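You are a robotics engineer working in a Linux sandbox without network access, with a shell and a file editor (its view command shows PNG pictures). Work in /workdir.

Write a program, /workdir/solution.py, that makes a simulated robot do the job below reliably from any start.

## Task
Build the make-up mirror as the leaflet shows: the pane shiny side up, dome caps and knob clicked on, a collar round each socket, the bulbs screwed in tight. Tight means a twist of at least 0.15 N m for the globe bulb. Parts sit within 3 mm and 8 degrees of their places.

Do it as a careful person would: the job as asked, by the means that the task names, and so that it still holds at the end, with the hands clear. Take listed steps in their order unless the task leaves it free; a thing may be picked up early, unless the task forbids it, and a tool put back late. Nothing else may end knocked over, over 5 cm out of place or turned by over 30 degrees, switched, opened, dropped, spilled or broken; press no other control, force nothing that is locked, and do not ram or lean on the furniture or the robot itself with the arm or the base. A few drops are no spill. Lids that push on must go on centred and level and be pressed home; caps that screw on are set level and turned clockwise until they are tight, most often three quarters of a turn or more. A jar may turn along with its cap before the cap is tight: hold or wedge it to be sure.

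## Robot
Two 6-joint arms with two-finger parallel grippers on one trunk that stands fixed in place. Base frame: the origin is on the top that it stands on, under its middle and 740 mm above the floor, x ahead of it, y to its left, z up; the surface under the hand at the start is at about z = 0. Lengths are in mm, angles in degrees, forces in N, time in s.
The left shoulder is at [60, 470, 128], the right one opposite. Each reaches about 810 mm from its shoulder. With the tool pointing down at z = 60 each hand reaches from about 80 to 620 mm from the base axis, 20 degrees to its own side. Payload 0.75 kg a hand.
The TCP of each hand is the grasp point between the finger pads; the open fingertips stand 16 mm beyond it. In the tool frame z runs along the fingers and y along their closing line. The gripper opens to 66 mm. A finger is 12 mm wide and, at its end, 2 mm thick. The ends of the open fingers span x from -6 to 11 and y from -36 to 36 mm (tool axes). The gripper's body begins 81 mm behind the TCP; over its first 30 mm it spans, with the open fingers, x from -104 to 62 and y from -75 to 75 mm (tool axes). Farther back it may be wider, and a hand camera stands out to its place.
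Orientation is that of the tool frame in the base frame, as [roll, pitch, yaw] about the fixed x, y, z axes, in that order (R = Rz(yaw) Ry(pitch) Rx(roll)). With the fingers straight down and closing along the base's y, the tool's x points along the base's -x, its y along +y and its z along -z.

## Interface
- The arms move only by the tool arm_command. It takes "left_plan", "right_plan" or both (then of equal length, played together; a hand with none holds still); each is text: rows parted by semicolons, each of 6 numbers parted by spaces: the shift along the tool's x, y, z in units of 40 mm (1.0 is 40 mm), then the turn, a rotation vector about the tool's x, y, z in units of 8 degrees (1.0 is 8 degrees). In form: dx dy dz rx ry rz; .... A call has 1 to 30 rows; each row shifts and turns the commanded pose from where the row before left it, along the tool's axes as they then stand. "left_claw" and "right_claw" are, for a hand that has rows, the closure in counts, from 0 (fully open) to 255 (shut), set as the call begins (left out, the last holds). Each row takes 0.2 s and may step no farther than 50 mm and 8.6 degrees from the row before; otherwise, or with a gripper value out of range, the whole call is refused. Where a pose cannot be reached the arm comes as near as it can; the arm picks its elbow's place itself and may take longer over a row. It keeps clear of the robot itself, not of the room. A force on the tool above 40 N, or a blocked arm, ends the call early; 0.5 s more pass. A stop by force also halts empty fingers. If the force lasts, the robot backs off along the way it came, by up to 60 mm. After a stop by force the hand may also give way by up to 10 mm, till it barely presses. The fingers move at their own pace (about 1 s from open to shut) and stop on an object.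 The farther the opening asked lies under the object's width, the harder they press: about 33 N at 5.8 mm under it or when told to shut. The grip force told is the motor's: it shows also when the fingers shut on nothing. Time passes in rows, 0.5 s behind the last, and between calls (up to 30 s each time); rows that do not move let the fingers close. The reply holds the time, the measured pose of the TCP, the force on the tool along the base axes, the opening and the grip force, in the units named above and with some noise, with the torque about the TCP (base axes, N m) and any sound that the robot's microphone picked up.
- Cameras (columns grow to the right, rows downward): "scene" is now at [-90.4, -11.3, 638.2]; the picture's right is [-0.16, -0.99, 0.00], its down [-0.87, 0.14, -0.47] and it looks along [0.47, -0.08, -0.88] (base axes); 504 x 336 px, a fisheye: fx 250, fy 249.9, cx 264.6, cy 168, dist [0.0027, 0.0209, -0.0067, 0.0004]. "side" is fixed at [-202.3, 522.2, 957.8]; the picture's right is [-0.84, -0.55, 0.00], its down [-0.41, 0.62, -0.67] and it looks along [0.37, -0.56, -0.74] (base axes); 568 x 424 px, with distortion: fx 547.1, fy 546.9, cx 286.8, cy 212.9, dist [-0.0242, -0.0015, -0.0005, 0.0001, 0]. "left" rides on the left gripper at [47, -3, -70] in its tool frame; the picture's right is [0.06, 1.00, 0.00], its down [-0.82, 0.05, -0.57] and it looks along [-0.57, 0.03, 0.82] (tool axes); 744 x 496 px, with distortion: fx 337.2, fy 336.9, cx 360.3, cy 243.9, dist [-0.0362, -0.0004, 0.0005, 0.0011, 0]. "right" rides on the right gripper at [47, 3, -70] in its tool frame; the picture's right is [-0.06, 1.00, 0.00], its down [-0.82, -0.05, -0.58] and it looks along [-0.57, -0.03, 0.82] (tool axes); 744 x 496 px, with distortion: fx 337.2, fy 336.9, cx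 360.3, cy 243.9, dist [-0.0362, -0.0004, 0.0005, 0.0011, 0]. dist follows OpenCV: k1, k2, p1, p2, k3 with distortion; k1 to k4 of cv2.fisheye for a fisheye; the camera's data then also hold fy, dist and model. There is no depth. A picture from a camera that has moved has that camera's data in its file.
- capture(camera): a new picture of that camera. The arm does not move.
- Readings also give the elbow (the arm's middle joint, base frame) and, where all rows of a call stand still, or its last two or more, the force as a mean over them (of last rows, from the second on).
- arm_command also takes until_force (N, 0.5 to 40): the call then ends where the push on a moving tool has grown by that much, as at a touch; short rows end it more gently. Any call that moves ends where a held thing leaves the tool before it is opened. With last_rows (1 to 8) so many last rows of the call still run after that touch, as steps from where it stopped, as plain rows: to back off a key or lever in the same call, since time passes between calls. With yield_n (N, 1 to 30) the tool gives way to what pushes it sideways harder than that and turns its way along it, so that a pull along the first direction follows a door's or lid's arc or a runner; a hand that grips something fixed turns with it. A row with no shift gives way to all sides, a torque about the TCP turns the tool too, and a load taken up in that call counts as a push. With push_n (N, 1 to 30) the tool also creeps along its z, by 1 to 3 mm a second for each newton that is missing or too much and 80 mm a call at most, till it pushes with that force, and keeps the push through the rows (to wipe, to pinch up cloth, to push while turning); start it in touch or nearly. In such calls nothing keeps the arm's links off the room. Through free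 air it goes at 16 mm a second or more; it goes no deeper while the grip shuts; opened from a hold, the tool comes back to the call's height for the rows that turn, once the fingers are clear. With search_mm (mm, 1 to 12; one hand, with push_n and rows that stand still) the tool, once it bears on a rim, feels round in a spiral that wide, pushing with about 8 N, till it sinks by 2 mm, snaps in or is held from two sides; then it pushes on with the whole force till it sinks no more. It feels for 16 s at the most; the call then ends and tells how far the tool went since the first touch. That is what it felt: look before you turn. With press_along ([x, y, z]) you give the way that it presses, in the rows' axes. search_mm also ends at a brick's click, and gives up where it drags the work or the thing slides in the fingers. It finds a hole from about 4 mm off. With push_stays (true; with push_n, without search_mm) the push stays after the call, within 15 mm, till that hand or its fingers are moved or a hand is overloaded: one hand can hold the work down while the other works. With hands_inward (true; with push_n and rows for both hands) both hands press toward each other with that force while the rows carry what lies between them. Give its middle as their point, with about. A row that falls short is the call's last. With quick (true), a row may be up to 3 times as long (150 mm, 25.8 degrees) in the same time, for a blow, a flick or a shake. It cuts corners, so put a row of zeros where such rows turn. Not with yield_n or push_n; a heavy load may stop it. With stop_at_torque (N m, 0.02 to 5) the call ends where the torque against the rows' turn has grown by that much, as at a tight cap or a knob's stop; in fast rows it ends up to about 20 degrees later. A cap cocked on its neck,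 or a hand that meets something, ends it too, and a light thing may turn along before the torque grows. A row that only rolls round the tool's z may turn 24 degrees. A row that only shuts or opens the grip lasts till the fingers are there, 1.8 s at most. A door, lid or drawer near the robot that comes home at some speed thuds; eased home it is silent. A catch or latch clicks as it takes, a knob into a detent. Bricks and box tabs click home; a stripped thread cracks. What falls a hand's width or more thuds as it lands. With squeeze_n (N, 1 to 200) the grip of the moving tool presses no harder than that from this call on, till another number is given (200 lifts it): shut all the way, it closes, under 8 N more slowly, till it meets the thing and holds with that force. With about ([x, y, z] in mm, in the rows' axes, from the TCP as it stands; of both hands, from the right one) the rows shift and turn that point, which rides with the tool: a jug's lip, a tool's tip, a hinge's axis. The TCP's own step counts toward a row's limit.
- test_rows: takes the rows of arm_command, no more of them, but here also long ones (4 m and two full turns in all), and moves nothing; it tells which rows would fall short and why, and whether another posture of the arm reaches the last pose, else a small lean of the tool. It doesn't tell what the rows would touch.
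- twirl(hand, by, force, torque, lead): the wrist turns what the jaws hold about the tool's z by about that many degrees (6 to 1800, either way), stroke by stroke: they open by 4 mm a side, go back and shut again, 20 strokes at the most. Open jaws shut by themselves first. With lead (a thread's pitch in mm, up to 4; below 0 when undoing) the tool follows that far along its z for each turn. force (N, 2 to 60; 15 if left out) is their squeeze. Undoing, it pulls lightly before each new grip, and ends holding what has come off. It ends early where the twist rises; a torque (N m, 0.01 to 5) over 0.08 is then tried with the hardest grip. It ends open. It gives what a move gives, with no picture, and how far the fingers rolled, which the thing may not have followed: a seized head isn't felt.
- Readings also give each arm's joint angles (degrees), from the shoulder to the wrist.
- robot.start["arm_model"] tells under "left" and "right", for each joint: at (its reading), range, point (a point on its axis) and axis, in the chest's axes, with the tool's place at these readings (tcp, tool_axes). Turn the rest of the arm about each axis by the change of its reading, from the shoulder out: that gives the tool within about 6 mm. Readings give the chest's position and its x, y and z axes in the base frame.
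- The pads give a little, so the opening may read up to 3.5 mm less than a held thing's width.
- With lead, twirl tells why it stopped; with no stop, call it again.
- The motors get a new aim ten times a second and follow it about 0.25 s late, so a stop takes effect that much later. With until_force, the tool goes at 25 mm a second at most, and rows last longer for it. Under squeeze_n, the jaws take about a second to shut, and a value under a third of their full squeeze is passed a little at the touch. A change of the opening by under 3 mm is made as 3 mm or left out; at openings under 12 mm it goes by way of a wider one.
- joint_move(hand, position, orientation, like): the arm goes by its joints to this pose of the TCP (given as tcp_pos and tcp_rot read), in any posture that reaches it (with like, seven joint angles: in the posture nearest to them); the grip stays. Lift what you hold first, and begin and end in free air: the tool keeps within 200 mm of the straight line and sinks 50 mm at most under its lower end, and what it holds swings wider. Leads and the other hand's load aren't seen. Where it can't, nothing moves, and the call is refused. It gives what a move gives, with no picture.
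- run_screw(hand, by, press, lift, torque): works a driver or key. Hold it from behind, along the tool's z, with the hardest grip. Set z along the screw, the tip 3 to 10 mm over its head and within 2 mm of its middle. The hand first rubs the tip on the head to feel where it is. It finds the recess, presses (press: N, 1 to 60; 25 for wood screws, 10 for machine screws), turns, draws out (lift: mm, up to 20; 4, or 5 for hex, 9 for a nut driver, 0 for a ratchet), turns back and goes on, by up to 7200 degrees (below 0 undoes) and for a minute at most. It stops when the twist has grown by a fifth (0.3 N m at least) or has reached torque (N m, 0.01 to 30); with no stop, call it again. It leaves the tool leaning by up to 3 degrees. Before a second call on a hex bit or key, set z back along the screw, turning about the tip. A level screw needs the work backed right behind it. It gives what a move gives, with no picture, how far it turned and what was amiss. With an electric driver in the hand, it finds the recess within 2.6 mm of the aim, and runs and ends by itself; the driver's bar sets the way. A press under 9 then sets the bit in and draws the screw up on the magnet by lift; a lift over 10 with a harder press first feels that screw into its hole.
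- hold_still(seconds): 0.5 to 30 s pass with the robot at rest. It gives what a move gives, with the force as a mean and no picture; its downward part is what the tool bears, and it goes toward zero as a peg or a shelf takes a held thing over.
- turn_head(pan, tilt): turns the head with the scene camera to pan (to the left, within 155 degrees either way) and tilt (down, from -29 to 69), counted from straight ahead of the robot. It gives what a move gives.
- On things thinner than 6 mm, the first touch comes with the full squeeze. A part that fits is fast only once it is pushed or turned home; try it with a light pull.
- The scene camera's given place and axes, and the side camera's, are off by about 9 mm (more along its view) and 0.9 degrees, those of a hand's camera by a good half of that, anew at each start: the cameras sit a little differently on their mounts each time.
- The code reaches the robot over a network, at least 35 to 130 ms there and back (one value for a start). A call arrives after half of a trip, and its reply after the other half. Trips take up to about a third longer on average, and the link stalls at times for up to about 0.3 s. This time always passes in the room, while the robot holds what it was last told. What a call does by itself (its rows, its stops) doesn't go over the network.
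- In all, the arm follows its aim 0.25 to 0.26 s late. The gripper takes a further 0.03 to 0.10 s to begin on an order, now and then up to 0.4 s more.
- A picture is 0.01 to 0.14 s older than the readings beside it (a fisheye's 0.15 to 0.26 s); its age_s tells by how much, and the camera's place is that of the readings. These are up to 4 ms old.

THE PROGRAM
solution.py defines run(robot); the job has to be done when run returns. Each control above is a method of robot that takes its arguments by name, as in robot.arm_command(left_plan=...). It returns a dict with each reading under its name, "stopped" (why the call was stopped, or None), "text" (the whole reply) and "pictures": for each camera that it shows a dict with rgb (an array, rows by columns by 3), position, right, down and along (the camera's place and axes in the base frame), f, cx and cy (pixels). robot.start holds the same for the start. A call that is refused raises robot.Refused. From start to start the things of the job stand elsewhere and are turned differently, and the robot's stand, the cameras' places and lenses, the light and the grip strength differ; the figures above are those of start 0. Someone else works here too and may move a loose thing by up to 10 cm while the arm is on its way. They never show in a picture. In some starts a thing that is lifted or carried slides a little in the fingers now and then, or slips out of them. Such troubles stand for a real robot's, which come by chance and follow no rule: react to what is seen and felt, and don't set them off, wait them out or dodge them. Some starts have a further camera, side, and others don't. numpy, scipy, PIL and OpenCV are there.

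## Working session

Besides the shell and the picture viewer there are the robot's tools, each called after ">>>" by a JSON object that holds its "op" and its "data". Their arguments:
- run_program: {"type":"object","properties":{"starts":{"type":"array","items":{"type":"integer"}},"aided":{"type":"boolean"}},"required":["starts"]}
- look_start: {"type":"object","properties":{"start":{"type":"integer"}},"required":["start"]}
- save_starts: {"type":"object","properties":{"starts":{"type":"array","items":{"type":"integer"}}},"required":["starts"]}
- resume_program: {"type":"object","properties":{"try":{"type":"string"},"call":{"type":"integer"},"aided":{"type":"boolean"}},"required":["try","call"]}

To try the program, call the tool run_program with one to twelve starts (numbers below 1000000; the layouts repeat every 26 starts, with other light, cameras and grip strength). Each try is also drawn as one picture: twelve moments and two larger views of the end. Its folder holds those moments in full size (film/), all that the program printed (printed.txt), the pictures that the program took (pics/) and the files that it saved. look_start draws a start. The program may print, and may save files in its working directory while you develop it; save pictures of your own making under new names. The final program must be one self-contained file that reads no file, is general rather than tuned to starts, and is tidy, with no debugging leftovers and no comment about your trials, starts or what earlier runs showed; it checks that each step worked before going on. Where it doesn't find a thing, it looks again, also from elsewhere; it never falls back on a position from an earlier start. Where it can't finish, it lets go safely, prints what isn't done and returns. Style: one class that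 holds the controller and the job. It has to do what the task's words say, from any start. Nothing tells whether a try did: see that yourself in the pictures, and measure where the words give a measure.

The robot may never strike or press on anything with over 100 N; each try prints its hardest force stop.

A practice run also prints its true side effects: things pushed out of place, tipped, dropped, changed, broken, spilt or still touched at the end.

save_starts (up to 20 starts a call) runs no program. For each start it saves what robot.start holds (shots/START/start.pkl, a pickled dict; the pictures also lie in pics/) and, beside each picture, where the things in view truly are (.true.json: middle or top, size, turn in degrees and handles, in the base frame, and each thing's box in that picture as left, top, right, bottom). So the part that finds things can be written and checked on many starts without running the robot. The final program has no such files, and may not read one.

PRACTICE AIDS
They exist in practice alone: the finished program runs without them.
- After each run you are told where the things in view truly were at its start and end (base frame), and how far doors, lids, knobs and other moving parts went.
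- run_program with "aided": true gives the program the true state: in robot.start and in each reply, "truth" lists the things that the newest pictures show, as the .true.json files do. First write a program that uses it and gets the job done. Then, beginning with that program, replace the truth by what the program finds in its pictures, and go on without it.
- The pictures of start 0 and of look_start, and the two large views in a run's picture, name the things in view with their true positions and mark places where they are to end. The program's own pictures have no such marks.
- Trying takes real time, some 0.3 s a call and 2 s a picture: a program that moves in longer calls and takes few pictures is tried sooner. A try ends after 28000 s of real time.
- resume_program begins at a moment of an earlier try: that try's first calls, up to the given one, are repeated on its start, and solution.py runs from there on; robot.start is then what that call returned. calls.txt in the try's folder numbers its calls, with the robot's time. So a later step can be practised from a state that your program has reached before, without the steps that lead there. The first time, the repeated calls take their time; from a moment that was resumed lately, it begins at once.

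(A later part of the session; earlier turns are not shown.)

```bash
cd /workdir; sed -n 22,58p src/b_vision.py; cat src/c_motion.py
```

```text
def camera_pose(picture):
    u, _, v = np.linalg.svd(np.array([picture["right"], picture["down"], picture["along"]]).T)
    return pose(u @ v, picture["position"])


def make_view(picture, cast, camera):
    """A picture with its lens, its pose and a soft mask for each colour of the job."""
    image, light, red, yellow = colours(picture)
    red, yellow = red - cast[0], yellow - cast[1]
    lit = ramp(light, 50, 70)
    green, pink = ramp(red, -0.04, -0.12), ramp(red, 0.09, 0.15) * ramp(yellow, 0.24, 0.16) * lit
    known = (green * lit * (yellow < 0.26) + pink)[::4, ::4] > 0.8
    light = light / (np.median((light / (1 + 0.55 * pink))[::4, ::4][known]) if known.sum() > 200 else 140)
    plain = (1 - green - pink) * ramp(red, 0.24, 0.14) * ramp(yellow, 0.6, 0.4)
    masks = dict(green=green, pink=pink, plain=plain, gold=ramp(yellow, 0.4, 0.8) * ramp(red, -0.1, 0.05),
                 wood=ramp(yellow, 0.2, 0.3) * ramp(yellow, 0.8, 0.6) * ramp(red, 0.08, 0.18),
                 white=plain * ramp(light, 0.65, 1.05), bright=np.minimum(light, 2),
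                 dark=np.maximum(ramp(light, 0.55, 0.3), ramp(light, 0.85, 0.55) * plain))
    return Record(image=image, masks=masks, pose=camera, hidden=np.zeros(light.shape, np.uint8),
                  focal=np.array([picture["f"], picture["fy"]]), centre=np.array([picture["cx"], picture["cy"]]),
                  lens=np.array(picture["dist"], float), fisheye=picture["model"] == "fisheye")


def pixels(view, points):
    """Where points in the camera's axes are seen."""
    k = view.lens
    if view.fisheye:
        radius = norm(points[..., :2], axis=-1) + 1e-9
        angle = np.arctan2(radius, points[..., 2])
        bent = angle * np.polyval([k[3], k[2], k[1], k[0], 1], angle ** 2)
        return points[..., :2] * (bent / radius)[..., None] * view.focal + view.centre
    xy = points[..., :2] / np.maximum(points[..., 2:], 1)
    x, y = xy[..., 0], xy[..., 1]
    r2 = np.minimum(x * x + y * y, 4)
    gain = 1 + r2 * (k[0] + r2 * (k[1] + r2 * k[4])) + np.clip(2 * k[2] * y + 2 * k[3] * x, -0.1, 0.1)
    return (xy * gain[..., None] + r2[..., None] * (k[3], k[2])) * view.focal + view.centre

class MirrorBuilder:
    """The controller and the job. A step that goes wrong raises RuntimeError, and is then tried anew."""

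    def __init__(self, robot):
        self.robot = robot
        self.casts = {}
        self.frame = self.leaflet = self.rack = self.pane = self.rest = None
        self.pane_fitted = False
        self.loose, self.fitted = [], []
        self.snapped = False
        self.frame_in_doubt = False
        self.searches = 0
        self.shunned = []  # tool poses at which something went wrong; plans keep away from them
        self.left, self.right = self.arms = [self.new_arm("left", 1), self.new_arm("right", -1)]
        self.busy = self.left
        self.read(robot.start)
        for arm in self.arms:
            camera = camera_pose(robot.start["pictures"][arm.name])
            arm.mount = arm.read_mount = inv(arm.shoulder @ forward(arm.q)[0]) @ camera

    # ---- Arms ----

    @staticmethod
    def new_arm(name, side):
        """base, offset and mount are the true shoulder, joint zeros and camera, once calibrated."""
        shoulder = shift(60, 470 * side, 128)
        return Record(name=name, side=side, shoulder=shoulder, base=shoulder, offset=np.zeros(6), mount=None,
                      read_mount=None, q=None, sense=np.zeros(6), width=OPEN_WIDTH, held=None, calibrated=False,
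                      range=JOINT_RANGE if side > 0 else np.sort(JOINT_RANGE * MIRRORED, axis=0),
                      home=np.array([12 * side, -12, 82, 0, 105, 0.]))

    def read(self, reply):
        for arm in self.arms:
            roll, pitch, yaw = reply[arm.name + "_tcp_rot"]
            tool = pose(spin(2, yaw) @ spin(1, pitch) @ spin(0, roll), reply[arm.name + "_tcp_pos"])
            q = backward(inv(arm.shoulder) @ tool)
            if not np.isfinite(q).all():
                q = np.delete(reply[arm.name + "_joint angles"], 2) * (MIRRORED if arm.side > 0 else 1)
            arm.q, arm.width = q, reply[arm.name + "_gripper_width"]
        self.snapped |= "snap" in str(reply.get("heard"))
        return reply

    def holder(self):
        return next((arm for arm in self.arms if arm.held), None)

    def nearest_arm(self, point):
        return min(self.arms, key=lambda arm: norm((point - arm.base[:3, 3])[:2]))

    def other(self, arm):
        return self.right if arm is self.left else self.left

    @staticmethod
    def tool(arm, q=None):
        """Where the tool truly is, now or at the joint readings q."""
        return arm.base @ forward((arm.q if q is None else q) + arm.offset)[0]

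    @staticmethod
    def joints(arm, tool):
        """The joint readings at which the tool truly has these poses; NaN where it cannot."""
        true = backward(inv(arm.base) @ tool)
        q = true - arm.offset
        allowed = ((q > arm.range[0]) & (q < arm.range[1])).all(-1) & (true[..., 2] > STRAIGHTEST_ELBOW)
        return np.where(allowed[..., None], q, np.nan)

    @staticmethod
    def leeway(arm, q):
        """How far each joint is from the end of its range."""
        return np.minimum(q - arm.range[0], arm.range[1] - q)

    def command(self, arm, rows, width=None, **options):
        self.busy = arm
        for first in range(0, len(rows), 30):
            options[arm.name + "_plan"] = "; ".join(" ".join("%.5f" % v for v in row) for row in rows[first:first + 30])
            if width is not None:
                options[arm.name + "_claw"] = int(round(255 * (1 - np.clip(width / OPEN_WIDTH, 0, 1))))
            reply = self.read(self.robot.arm_command(**options))
            if reply["stopped"]:
                break
        return reply

    def drive(self, arm, goals, width=None, pace=1.0):
        """Move through these joint angles, with the command leading the joints by their lag."""
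        corners = np.vstack([arm.q, goals])
        path = np.vstack([np.linspace(a, b, int(abs(b - a).max()) + 2)[:-1] for a, b in zip(corners, corners[1:])]
                         + [corners[-1]])
        tools = forward(path)[0]
        steps = untwist(inv(tools[:-1]) @ tools[1:])
        length = np.r_[0, np.cumsum(np.maximum(norm(steps[:, :3], axis=1) / 45, norm(steps[:, 3:], axis=1) / 8) + 1e-9)]
        count = int(length[-1] / pace + 1.9)
        share = np.cumsum(np.r_[0.5, np.ones(count - 2), 0.4] if count > 1 else [1])
        stops = np.stack([np.interp(share / share[-1] * length[-1], length, joint) for joint in path.T], 1)
        commands, last = [arm.q + joint_lag(arm.q, arm.sense)], arm.q
        for q in stops:
            moving = abs(q - last) > 0.04
            arm.sense, last = np.where(moving, np.sign(q - last), arm.sense), np.where(moving, q, last)
            commands.append(q + joint_lag(q, arm.sense))
        reply = self.command(arm, rows_between(forward(commands + commands[-1:] * 2)[0]), width)
        if reply["stopped"]:
            raise RuntimeError("the %s arm was stopped: %s" % (arm.name, reply["stopped"]))
        return reply

    def line(self, arm, start, end):
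        """Joint angles along the straight way between two poses of the tool."""
        step = untwist(inv(start) @ end)
        count = int(max(norm(step[:3]) / 8, norm(step[3:]) / 3)) + 1
        return self.joints(arm, np.array([start @ twist(step * (i + 1) / count) for i in range(count)]))

    def glide(self, arm, goal, width=None, pace=0.5):
        way = self.line(arm, self.tool(arm), goal)
        if np.isnan(way[-1]).any():
            raise RuntimeError("the %s arm cannot reach its goal" % arm.name)
        return self.drive(arm, way[~np.isnan(way).any(1)], width, pace)

    def settle(self, arm, goal, point, within, depth=None):
        """Glide to a pose, and correct until the tool's `point` is that near its place, across and in height.

        Where the joints stick and jump, the demand is eased from try to try.
        """
        for ease in 1, 1, 1, 1, 1, 1.3, 1.6, 2, 2, 2.5, 3, 3:
            self.glide(arm, goal)
            off = carry(self.tool(arm), point) - carry(goal, point)
            if norm(off[:2]) < ease * within and abs(off[2]) < ease * (depth or within):
                return
        raise RuntimeError("the %s arm stays %.0f mm off its goal" % (arm.name, norm(off)))

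    def rise(self, arm, height, width=None):
        """Go straight up, as far as the arm can."""
        way = self.line(arm, self.tool(arm), lifted(self.tool(arm), height))
        way = way[~np.isnan(way).any(1)]
        self.drive(arm, way if len(way) else arm.q - (0, height / 9, 0, 0, 0, 0), width, 0.5)

    def set_fingers(self, arm, width, **options):
        return self.command(arm, np.zeros((1, 6)), width, **options)

    def press(self, arm, force, rows, **options):
        """Creep straight down until the tool pushes with this force."""
        down = [float(v) for v in -self.tool(arm)[2, :3]]
        return self.command(arm, np.zeros((rows, 6)), push_n=force, press_along=down, **options)

    def load_pose(self, arm):
        return self.tool(arm) @ arm.held.grip

    # ---- Keeping clear ----

    def arm_blocks(self, arm):
        """The hand and the forearm as obstacles to the other arm."""
        tool, elbow, wrist = forward(arm.q + arm.offset)
        balls = [(carry(tool, (0, 0, -25)), 50), (carry(tool, (-20, 0, -105)), 90), (wrist, 55), ((wrist + elbow) / 2, 70)]
        return [block(pose(at=at), (0, 0), at[2] + radius, radius, at[2] - radius)
                for point, radius in balls for at in [carry(arm.base, point)]]

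    def base_blocks(self):
        return [post(arm.base[:2, 3], radius, top) for arm in self.arms for radius, top in ((108, 22), (80, 170))]

    def mast_blocks(self):
        foot = (self.left.base[:2, 3] + self.right.base[:2, 3]) / 2 - (60, 0)
        return [post(foot, 55, 45), post(foot, 38, 700, lean=-0.08)]

    def rack_blocks(self):
        return [] if self.rack is None else [block(self.rack, RACK_HALF, RACK_TOP)]

    def furniture(self):
        blocks = self.base_blocks() + self.mast_blocks() + self.rack_blocks() + [block(shift(850, 0, 0), (60, 2000), 2000)]
        if self.leaflet is not None:
            blocks.append(block(self.leaflet @ shift(36, 0, 0), (40, LEAFLET_HALF_WIDTH), LEAFLET_TOP, 6, lean=LEAFLET_LEAN))
        if self.rest is not None:
            blocks.append(block(self.rest, (45, 45), REST_TOP))
        return blocks

    def pane_blocks(self):
        if self.pane is None:
            return []
        heights = carry(self.pane, np.c_[HOLES * 1.3, np.zeros(4)])[:, 2]
        return [block(self.pane, PANE_HALF, heights.max() + PANE_THICKNESS, bottom=heights.min())]

    def frame_blocks(self):
        if self.frame is None:
            return []
        blocks = [block(self.frame, FRAME_HALF, BOARD_TOP)]
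        for axis, side in itertools.product((0, 1), (-1, 1)):
            across = np.eye(2)[axis]
            middle = pose(at=np.r_[side * across * (FRAME_HALF - 6), 0])
            blocks.append(block(self.frame @ middle, np.where(across, 6, FRAME_HALF), BORDER_TOP))
        for places, radius, top in (SOCKETS, 11, SOCKET_TOP), (STUDS, 8, STANDOFF_TOP), (STUDS, 3.5, PIN_TOP), ([SHAFT], 3, SHAFT_TOP):
            blocks += [post(self.on_frame(place), radius, top) for place in places]
        return blocks

    def on_frame(self, place, height=0):
        return carry(self.frame, np.r_[place, height])

    def seat_pose(self, part):
        return self.frame @ shift(*part.kind.seats[part.seat], part.height)

    def ground(self, point):
        """The heights at which a part could rest at this point."""
        def over(M, half):
            return M is not None and (abs(carry(inv(M), point)[:2]) < half).all()

        if self.pane_fitted and over(self.pane, PANE_HALF):
            return [STANDOFF_TOP + PANE_THICKNESS]
        if over(self.frame, FRAME_HALF):
            on_socket = norm(carry(inv(self.frame), point)[:2] - SOCKETS, axis=1).min() < 14
            return [BOARD_TOP] + [SOCKET_TOP] * int(on_socket)
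        return [RACK_TOP if over(self.rack, RACK_HALF) else 0]

    def obstacles(self, skip=None):
        blocks = self.furniture() + self.frame_blocks() + ([] if skip == "pane" else self.pane_blocks())
        for part in self.loose:
            blocks += [] if part is skip else part_blocks(part.kind, part.pose)
        for part in self.fitted:
            blocks += [] if part is skip else part_blocks(part.kind, self.seat_pose(part))
        return blocks

    @staticmethod
    def load_balls(held):
        """Balls that cover a held thing, in the tool's axes."""
        if held is None:
            return np.zeros((0, 4))
        if held.kind is BULB:
            balls = np.array([(0, 0, 0, 22.5), (0, 0, -32, 14), (0, 0, -51, 7)])
        elif held.kind is None:
            balls = np.array([(x, y, 2.5, 6) for x in np.linspace(-82, 82, 7) for y in np.linspace(-87, 87, 7)])
        else:
            balls = np.array([(0, 0, held.kind.height / 2, held.kind.radius + 1)])
        return np.c_[carry(held.grip, balls[:, :3]), balls[:, 3]]

    def gaps(self, arm, q, blocks, width, load=None):
        """For each set of joint angles, the room around each ball of the gripper, its load and the forearm."""
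        q = np.atleast_2d(q)
        tool, elbow, wrist = forward(q + arm.offset)
        balls = np.vstack([gripper_balls(width), self.load_balls(load)])
        forearm = np.stack([elbow + share * (wrist - elbow) for share in (0, 0.3, 0.55, 0.8)], 1)
        points = carry(arm.base, np.concatenate([carry(tool, balls[:, :3]), forearm], 1))
        room = np.concatenate([distance_to(blocks, points[i:i + 64]) for i in range(0, len(points), 64)])
        read = carry(arm.shoulder @ forward(q)[0], gripper_balls(width)[:, :3])
        room[:, :read.shape[1]] = np.minimum(room[:, :read.shape[1]], distance_to(KEEP_OUT, read))
        return np.minimum(room, points[..., 2]) - np.r_[balls[:, 3], [36] * 4]

    def crowding(self, arm, q, blocks, width, margin=1):
        """A cost for coming near things: infinite where the arm cannot go or would come within the margin."""
        cost, reached = np.full(len(q), np.inf), ~np.isnan(q).any(1)
        if reached.any():
            gaps = self.gaps(arm, q[reached], blocks, width)
            radius = np.r_[gripper_balls(width)[:, 3], [36] * 4]
            least, ample = np.where(radius > 13, 2.5, 0) + margin - 1, np.minimum(1.5 * radius, 22)
            near = (np.maximum(1 - gaps / ample, 0) ** 2).sum(1)
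            cost[reached] = np.where((gaps > least).all(1), near, np.inf)
        return cost

    @staticmethod
    def effort(start, q):
        """Roughly the seconds that a move takes."""
        return np.nan_to_num(norm((q - start) * (1.6, 1.6, 1.3, 1, 1, 1), axis=-1) / 40, nan=np.inf)

    def unease(self, tools):
        """A cost for tool poses like those at which something went wrong before."""
        cost = np.zeros(len(tools))
        for shunned in self.shunned:
            apart = untwist(inv(shunned) @ tools)
            cost += 4 * ((norm(apart[:, :3], axis=1) < 70) & (norm(apart[:, 3:], axis=1) < 22))
        return cost

    def travel(self, arm, goal, width=None, pace=1.0):
        """Go to joint angles in free air, arching over whatever is in the way."""
        if np.isnan(goal).any():
            raise RuntimeError("the %s arm cannot reach its goal" % arm.name)
        blocks, start = self.obstacles() + self.arm_blocks(self.other(arm)), arm.q
        spread = max(arm.width, width or 0)
        raises = [np.array(step, float) for step in [(0, 0, 0, 0, 0, 0), (0, -8, 0, 0, 0, 0), (0, -18, 0, 0, 0, 0),
                                                     (0, -14, -14, 0, 0, 0), (0, -35, 15, 0, 0, 0)]]
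        routes = [[start + a, goal + b] for a in raises for b in raises]
        routes += [[start + a, np.r_[start[0], arm.home[1:5], start[5]], np.r_[goal[0], arm.home[1:5], goal[5]], goal + b]
                   for a in raises[:3] for b in raises[:3]]
        routes = [np.vstack([start, np.clip(route, *arm.range), goal]) for route in routes]
        ends = self.gaps(arm, [start, goal], blocks, spread, arm.held).min(1)
        best = (-np.inf, None)
        for route in sorted(routes, key=lambda route: self.effort(route[:-1], route[1:]).sum()):
            path = np.vstack([np.linspace(a, b, int(abs(b - a).max() / 2) + 2) for a, b in zip(route, route[1:])])
            away = self.effort(start, path), self.effort(goal, path)
            wanted = np.minimum(22, np.minimum(ends[0] - 1 + 15 * away[0], ends[1] - 1 + 15 * away[1]))
            spare = (self.gaps(arm, path, blocks, spread, arm.held).min(1) - wanted).min()
            if spare > best[0]:
                best = (spare, route)
            if spare >= 0:
                break
        if best[0] < -12:
            raise RuntimeError("the %s arm finds no free way" % arm.name)
        self.drive(arm, best[1][1:], width, pace)
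        if norm((self.tool(arm) - self.tool(arm, goal))[:3, 3]) > 25:
            raise RuntimeError("the %s arm fell short of its goal" % arm.name)

    def park(self, arm):
        if abs(arm.q - arm.home)[:5].max() > 5:
            self.travel(arm, np.r_[arm.home[:5], arm.q[5]])
```

```bash
cd /workdir; cat src/d_seeing.py
```

```text
    # ---- Looking ----

    def capture(self, camera):
        picture = self.robot.capture(camera=camera)["pictures"][camera]
        if camera not in self.casts:
            self.casts[camera] = colour_cast(picture)
        return make_view(picture, self.casts[camera], camera_pose(picture))

    def look(self, arm, margin=2):
        """A view from a hand's camera at its true pose, with the fingers marked as hiding what lies behind."""
        view = self.capture(arm.name)
        view.q = backward(inv(arm.shoulder) @ view.pose @ inv(arm.read_mount))
        view.tool = self.tool(arm, view.q)
        view.pose = view.tool @ arm.mount
        for piece in finger_pieces(arm.width):
            paint(view, view.hidden, carry(view.tool, piece), margin)
        return view

    @staticmethod
    def hiding(view, bodies, margin=2):
        """The same view, with these bodies hiding what lies behind them too."""
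        masked = Record(**vars(view))
        masked.hidden = view.hidden.copy()
        for points in bodies:
            paint(view, masked.hidden, points, margin)
        return masked

    def view_options(self, arm, point, distances, downward):
        """Free joint angles at which the camera sees a point, clear of the fingers, about this steeply."""
        aim = spin(0, 20) @ (0, 0, 1)
        options = [tool_poses(point, carry(arm.mount, aim * distance), np.arange(0, 360, 15), 75 - np.array(downward))[0]
                   for distance in distances]
        q = self.joints(arm, np.concatenate(options))
        q = q[~np.isnan(q).any(1)]
        blocks = self.obstacles() + self.arm_blocks(self.other(arm))
        return q[self.gaps(arm, q, blocks, OPEN_WIDTH, arm.held).min(1) > 30] if len(q) else q

    def look_at(self, arm, point, distance, downward=(90, 80, 70, 60, 50, 40), turn=None):
        """Look at a point as steeply as the arm can, with the wrist about as it is or turned to `turn`."""
        near = arm.q if turn is None else np.r_[arm.q[:5], turn]
        for angle in downward:
            q = self.view_options(arm, point, [distance], [angle])
            if len(q):
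                cost = self.effort(near, q) + self.unease(self.tool(arm, q))
                self.travel(arm, q[cost.argmin()], OPEN_WIDTH if arm.held is None else None)
                return self.look(arm)
        raise RuntimeError("the %s camera cannot be brought to look at %s" % (arm.name, np.round(point)))

    def find_frame(self, view):
        """Search a scene view for the frame; the standoffs, or its last pose, tell which way round it lies."""
        found, score = search_from_above(view, view.masks["pink"], BOARD_TOP, BOARD_HALF, range(-90, 90, 3))
        if score < 0.35:
            return None
        ways = [found, found @ pose(spin(2, 180))]
        if self.frame is not None:
            return max(ways, key=lambda M: M[:3, 0] @ self.frame[:3, 0])
        ways = [fit(view, lambda v, M: frame_traces(v, M, False), M, (10, 10, 0, 0, 0, 3), (4, 3, 2)).pose for M in ways]
        dots = np.vstack([ring(4, np.r_[stud, 42], 6) for stud in STUDS])
        return min(ways, key=lambda M: sample(view.masks["pink"], project(view, dots, M)[None]).mean())

    def find_large_things(self):
        """Find the frame, the leaflet, the rack and the pane with the scene camera."""
        for pan, tilt in (0, 58), (-25, 55), (25, 55), (0, 45), (0, 68):
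            self.read(self.robot.turn_head(pan=pan, tilt=tilt))
            view = self.capture("scene")
            frame = self.find_frame(view)
            if frame is not None:
                break
        else:
            raise RuntimeError("the frame is not to be seen")
        self.frame = frame
        view = self.hiding(view, map(block_points, self.frame_blocks()[:1] + self.base_blocks()), 1)
        other = 1 - 2 * view.masks["green"]
        self.leaflet = fit(view, leaflet_traces, self.find_leaflet(view, other), (15, 15, 0, 0, 0, 4), (6, 4, 3, 2, 2)).pose
        view = self.hiding(view, [carry(self.leaflet, leaflet_face([-1, 1], [0, LEAFLET_TOP]))], 1)
        rack, score = search_from_above(view, view.masks["wood"] - view.masks["green"], RACK_TOP, RACK_HALF, range(-90, 90, 5))
        self.rack = fit(view, rack_traces, rack, (15, 15, 0, 0, 0, 4), (6, 4, 3, 2, 2)).pose if score > 0.7 else None
        view = self.hiding(view, map(block_points, self.rack_blocks()), 1)
        pane, score = search_from_above(view, other, REST_TOP + PANE_THICKNESS, PANE_HALF, range(-90, 90, 4))
        self.pane = self.rest = lifted(pane, REST_TOP) if score > 0.8 else None

    @staticmethod
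    def find_leaflet(view, other):
        """The pose of the leaflet's foot: a leaning sheet with the table beside it and in front of it."""
        other = cv2.GaussianBlur(other * (view.hidden == 0), (0, 0), 1)
        heights, foot = [15, 40, 65, 90], np.linspace(-0.9, 0.9, 8)
        inside = np.vstack([leaflet_face([-0.95, 0.95], heights), leaflet_face(foot, [15])])
        outside = np.vstack([leaflet_face([-1.05, 1.05], heights), leaflet_face(foot, [-4])])
        x, y, yaw = (a.ravel() for a in np.meshgrid(np.arange(400, 680, 7), np.arange(-400, 400, 7), np.arange(-8, 9, 4)))
        poses = pose(spin(2, yaw), np.c_[x, y, 0 * x])
        score = (sample(other, project(view, inside, poses)) - sample(other, project(view, outside, poses))).mean(1)
        return poses[score.argmax()]

    def fit_frame(self, view, start, spread, reaches, bodies=()):
        """Fit the frame to a hand camera's view, leaving out what the pane, the bulbs and these bodies hide."""
        bodies = list(bodies) + [block_points(obstacle) for obstacle in self.pane_blocks()]
        bodies += [body for part in self.fitted if part.kind is BULB for body in self.bodies(view, BULB, self.seat_pose(part))]
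        return fit(self.hiding(view, bodies), lambda v, M: frame_traces(v, M, not self.pane_fitted), start, spread, reaches)

    def sight_frame(self, view):
        """Fit the frame to a view in which it may lie far from where it is expected."""
        moved = search_from_above(view, view.masks["pink"] - view.masks["green"], BOARD_TOP, BOARD_HALF,
                                  bearing(self.frame[:3, 0]) + np.arange(-45, 46, 5))[0]
        return best_fit([self.fit_frame(view, search_frame(view, start, spread), (30, 30, 30, 6, 6, 6), (12, 8, 5, 3, 2, 2))
                         for start, spread in ((self.frame, (15, 15, 15, 4, 4, 4)), (moved, (12, 12, 12, 2.5, 2.5, 2.5)))])

    def measure_frame(self, view, bodies=()):
        """The frame's pose as this view has it, if it shows enough of it. The pose that is kept follows."""
        seen = self.fit_frame(view, self.frame, (1.5, 1.5, 0.6, 0.15, 0.15, 0.4), (12, 7, 4, 2, 2), bodies)
        if seen.count > 14 and seen.share > 0.5 and (seen.count > 120 or norm((seen.pose - self.frame)[:2, 3]) < 6):
            self.place_frame(seen.pose)
            return seen.pose
        if seen.visible > 45:
            self.frame_in_doubt = True
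            raise RuntimeError("the frame is not where it was")
        return self.frame

    def find_frame_again(self, arm):
        self.park(self.other(arm))
        seen = self.sight_frame(self.look_at(arm, self.on_frame((0, 0), BOARD_TOP), 380))
        if seen.count < 80 or seen.share < 0.55:
            raise RuntimeError("the frame is not to be seen")
        self.place_frame(seen.pose)
        self.frame_in_doubt = False

    def place_frame(self, M):
        self.frame = flat(M)
        if self.pane_fitted:
            self.pane = self.frame @ shift(*PANE_SEAT, STANDOFF_TOP)

    @staticmethod
    def bodies(view, kind, M):
        return [carry(M, piece) for piece in part_pieces(view, M, kind)]

    # ---- Calibration ----

    def calibrate(self, arm):
        """Fit the arm's shoulder, joint zeros and camera mount to pictures of the frame and of its own fingertips."""
        middle = self.on_frame((0, 0), BOARD_TOP)
        options = self.view_options(arm, middle, (290, 350, 410), range(50, 100, 8))
        options = options[self.tool(arm, options)[:, 2, 3] > 170]
        chosen = [options[self.effort(arm.q, options).argmin()]]
        while len(chosen) < 12:
            apart = norm((options[:, None] - np.array(chosen)) * (3, 2.5, 2, 1, 1.2, 0.5), axis=2)
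            chosen.append(options[apart.min(1).argmax()])
        first = sorted(chosen[:6], key=lambda q: q[5] * np.sign(np.mean(np.array(chosen[:6])[:, 5]) - arm.q[5]))
        shots, brightest = [], 0
        for q in first + chosen[6:]:
            try:
                self.travel(arm, q, OPEN_WIDTH)
            except RuntimeError as trouble:
                print(trouble)
            view = self.look(arm, margin=30)
            brightest = np.maximum(brightest, view.image.mean(2))
            seen = self.sight_frame(view)
            if seen.count > 150 and seen.share > 0.75:
                shots.append((view.q, self.frame @ inv(seen.pose) @ view.pose))
                corners = finger_corners(brightest) if len(shots) >= 6 else None
                if self.adjust(arm, shots, view, corners) and corners is not None:
                    arm.calibrated = True
                    return
        raise RuntimeError("the %s arm could not be calibrated" % arm.name)

    def adjust(self, arm, shots, view, corners):
        """Set the arm's model from (joint readings, true camera pose) pairs; true if it explains them."""
        q, cameras = (np.array(column) for column in zip(*shots))
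        spread = np.array([12, 12, 3, 1, 1, 1.5] + [3] * 5 + [3, 3, 5, 0.5, 0.5, 0.5])

        def misfit(x):
            x = x * spread
            arm.base, arm.offset, arm.mount = arm.shoulder @ twist(x[:6]), np.r_[0, x[6:11]], arm.read_mount @ twist(x[11:])
            off = untwist(inv(self.tool(arm, q)) @ cameras @ inv(arm.mount)) * (2.5, 2.5, 2.5, 14, 14, 14)
            tips = [] if corners is None else 3 * (pixels(view, carry(inv(arm.mount), FINGER_CORNERS)) - corners)
            return np.r_[off.ravel(), np.ravel(tips)]

        x = solve(misfit, np.zeros(len(spread)), 3)
        x = solve(misfit, x, 4, scale=np.where(np.arange(len(misfit(x))) < 6 * len(q), 3, np.inf))
        off = abs(misfit(x))
        explained = off[:6 * len(q)].reshape(-1, 6).max(1) < 5
        return explained.sum() >= max(6, len(q) - 2) and off[6 * len(q):].max(initial=0) < 6 and abs(x[:2]).max() < 4

    # ---- Finding the loose parts ----

    def observe(self, view, anywhere=False):
        """Bring what is known of the loose things up to date with a hand camera's view.

        Parts are looked for on the table and in the rack; with `anywhere`, missing ones also on the frame and the pane.
        """
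        self.rack, self.leaflet = self.follow(view, rack_traces, self.rack), self.follow(view, leaflet_traces, self.leaflet)
        known = [carry(self.leaflet, leaflet_face([-1, 1], [0, 80, 160, LEAFLET_TOP]))]
        known += [body for part in self.fitted for body in self.bodies(view, part.kind, self.seat_pose(part))]
        known += map(block_points, self.base_blocks() + self.mast_blocks())
        everywhere = self.hiding(view, known)
        off_pane = self.hiding(everywhere, map(block_points, self.pane_blocks()))
        found = self.spot_bulbs(off_pane)
        bulbs = [body for bulb in found for body in self.bodies(view, BULB, bulb.pose)]
        table = self.hiding(off_pane, bulbs + [block_points(large) for large in self.frame_blocks() + self.rack_blocks()])
        found += self.spot_small_parts(table, (CAP, KNOB, COLLAR))
        for part in list(self.loose):
            middle = project(view, ring(part.kind.radius * 0.75, self.middle(part), 12))
            exposed = in_view(off_pane if part.kind is BULB else table, middle).all() and self.range_of(view, part.pose) < 450
            if exposed and sample(view.masks[part.kind.colour], middle[None]).mean() < 0.1:
                self.forget(part)
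        for new in found:
            self.remember(view, new)
        if anywhere:
            border = self.hiding(everywhere, bulbs + [block_points(edge) for edge in self.frame_blocks()[1:5]], 0)
            for kind in self.missing():
                found = self.spot_bulbs(everywhere, True) if kind is BULB else self.spot_small_parts(border, [kind])
                for new in sorted(found, key=lambda seen: -seen.whole):
                    if any(kind is lacking for lacking in self.missing()):
                        self.remember(view, new)

    def remember(self, view, new):
        """Keep the sighting of a part, unless a much better one of that place is known."""
        new.doubt = self.range_of(view, new.pose) / new.whole ** 2
        same = [part for part in self.loose if norm(self.middle(part) - self.middle(new)) < new.kind.radius + 12]
        if all(new.doubt < max(part.doubt, 400) for part in same):
            self.loose = [part for part in self.loose if all(part is not old for old in same)] + [new]

    def forget(self, part):
        self.loose = [other for other in self.loose if other is not part]

    @staticmethod
    def follow(view, traces_of, M):
        """A better pose of the rack or the leaflet, if the view shows it well."""
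        if M is None or carry(inv(view.pose), M[:3, 3])[2] < 80:
            return M
        seen = fit(view, traces_of, M, (5, 5, 0, 0, 0, 1), (14, 9, 5, 3, 2))
        return seen.pose if seen.count > 35 and seen.share > 0.8 else M

    @staticmethod
    def middle(part):
        return carry(part.pose, (0, 0, 0 if part.kind is BULB else part.kind.height / 2))

    @staticmethod
    def range_of(view, M):
        return norm(M[:3, 3] - view.pose[:3, 3])

    def resting_points(self, view, pixel, height):
        """The points that a pixel may show, if they are this high over the table or over something on it."""
        ray, points = sight(view, pixel), []
        for level in (0, RACK_TOP, BOARD_TOP, SOCKET_TOP, STANDOFF_TOP + PANE_THICKNESS) if ray[2] < -0.45 else []:
            point = view.pose[:3, 3] + ray * (level + height - view.pose[2, 3]) / ray[2]
            if -90 < point[0] < 780 and abs(point[1]) < 820 and level in self.ground(point):
                points.append(point)
        return points

    def spot_small_parts(self, view, kinds):
        found = []
        for kind in kinds:
            mask = ((view.masks[kind.colour] > 0.5) & (view.hidden == 0)).astype(np.uint8)
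            mask = cv2.morphologyEx(mask, cv2.MORPH_OPEN, np.ones((3, 3), np.uint8))
            for outline in cv2.findContours(mask, cv2.RETR_EXTERNAL, cv2.CHAIN_APPROX_SIMPLE)[0]:
                blob, tries = cv2.moments(cv2.convexHull(outline)), []
                if blob["m00"] < 50:
                    continue
                for point in self.resting_points(view, (blob["m10"] / blob["m00"], blob["m01"] / blob["m00"]), kind.height / 2):
                    M = pose(at=point - (0, 0, kind.height / 2))
                    area = cv2.contourArea(cv2.convexHull(project(view, part_pieces(view, M, kind)[0], M).astype(np.float32)))
                    if 0.45 < blob["m00"] / area < (1.5 if point[2] < STANDOFF_TOP else 2.2):
                        tries.append(self.fit_resting(view, kind, point))
                seen = best_fit(tries)
                if seen.share > 0.7 and seen.whole > 0.5:
                    found.append(seen)
        return found

    def fit_part(self, view, kind, start, spread, pivot=None):
        reach = np.clip(1400 / self.range_of(view, start), 3, 12)
        seen = fit(view, lambda v, M: part_traces(v, M, kind), start, spread, (reach, reach * 0.6, 3, 2), pivot)
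        seen.kind = kind
        return seen

    def fit_resting(self, view, kind, middle):
        """Fit a small part whose middle would be here if it stood upright; it may have fallen on its side or top."""
        centring = shift(0, 0, -kind.height / 2)
        upright = self.fit_part(view, kind, pose(at=middle) @ centring, (6, 6, 1, 0, 0, 0))
        if upright.share > (0.72 if kind is COLLAR else 0.88):
            return upright
        signed = (2 * view.masks[kind.colour] - 1) * (view.hidden == 0)
        raised = middle + (0, 0, kind.radius - kind.height / 2)
        ways = [pose(spin(2, yaw) @ spin(1, 90), raised) @ centring for yaw in range(0, 360, 15)]
        tries = []
        for start in sorted(ways, key=lambda M: -overlap(view, M, kind, signed))[:3]:
            tries.append(self.fit_part(view, kind, start, (6, 6, 1, 0, 0, 10), pose(at=raised)))
        if kind is CAP:
            tries.append(self.fit_part(view, kind, pose(spin(1, 180), middle) @ centring, (6, 6, 1, 0, 0, 0)))
        tipped = best_fit(tries)
        return tipped if tipped.share > max(upright.share + 0.15, 0.8) else upright

    def spot_bulbs(self, view, anywhere=False):
        white = ((view.masks["white"] > 0.5) & (view.hidden == 0)).astype(np.uint8)
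        depth = cv2.distanceTransform(np.pad(white, 1), cv2.DIST_L2, 5)[1:-1, 1:-1]
        peaks = (depth > 7) & (depth >= cv2.dilate(depth, np.ones((15, 15), np.uint8)))
        found = []
        for row, column in sorted(zip(*np.nonzero(peaks)), key=lambda peak: -depth[peak])[:40]:
            points = self.resting_points(view, (column, row), BULB.radius)
            points += [point for point in self.resting_points(view, (column, row), 45) if point[2] > 45]
            globes = []
            for point in points:
                size = BULB.radius * view.focal[0] / carry(inv(view.pose), point)[2]
                new = all(norm(point - bulb.pose[:3, 3]) > 35 for bulb in found)
                if new and 0.7 < depth[row, column] / size < 1.25 and (anywhere or max(self.ground(point)) < BOARD_TOP):
                    globes.append(fit(view, body_traces, pose(at=point), (10, 10, 10, 0, 0, 0), (size / 3 + 2, size / 6 + 2, 3, 2)))
            globe = best_fit(globes)
            if globe.share > 0.5 and globe.whole > 0.4:
                seen = self.fit_bulb(view, globe.pose[:3, 3])
                if seen.share > 0.6 and seen.whole > 0.45 and all(norm((seen.pose - bulb.pose)[:3, 3]) > 35 for bulb in found):
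                    found.append(seen)
        return found

    def fit_bulb(self, view, middle):
        """Fit a bulb about a globe: it lies, leans on something, or stands in the rack or a socket."""
        bulb = np.maximum(2 * view.masks["white"] - 1, -view.masks["green"] - view.masks["pink"] - 0.2) * (view.hidden == 0)
        ray, ground, tries = unit(middle - view.pose[:3, 3]), self.ground(middle), []
        rests = [(level + BULB.radius, lean) for level in {0, ground[0]} for lean in (LYING_LEAN, 100)]
        rests += [(RACK_TOP + 42, 0)] * (RACK_TOP in ground) + [(BULB.seated + THREAD_LENGTH, 0)] * (SOCKET_TOP in ground)
        for height, lean in rests:
            point = middle + ray * (height - middle[2]) / ray[2]
            if norm(point - middle) < 0.1 * norm(middle - view.pose[:3, 3]) + 5:
                ways = [pose(spin(2, yaw) @ spin(1, lean), point) for yaw in range(0, 360 if lean else 1, 15)]
                start = max(ways, key=lambda M: overlap(view, M, BULB, bulb))
                ways = [pose(spin(2, yaw) @ start[:3, :3], point) for yaw in (0, -5, 5)]
                start = max(ways, key=lambda M: overlap(view, M, BULB, bulb))
                tries.append(self.fit_part(view, BULB, start, (4, 4, 2, 12, 4, 0), start))
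                tries[-1].count *= 0.9 if lean > 90 else 1
        return best_fit(tries)

    def missing(self):
        """The kinds of which fewer are known than the mirror needs."""
        known = self.loose + self.fitted + [arm.held for arm in self.arms if arm.held]
        return [kind for kind in KINDS if sum(part.kind is kind for part in known) < len(kind.seats)]

    def survey(self, arm, anywhere=False, turn=None):
        """Look over this arm's half of the table, until all parts are known."""
        for x, y in (620, 330), (450, 450), (270, 520), (230, 250), (60, 200), (150, -40), (520, 60), (80, 640):
            if self.missing():
                self.glance(arm, np.array([x, y * arm.side, 0]), 400 if turn is None else 330, anywhere, turn)

    def glance(self, arm, point, distance, anywhere=False, turn=None):
        try:
            self.observe(self.look_at(arm, point, distance, turn=turn), anywhere)
        except RuntimeError as trouble:
            print(trouble)
```

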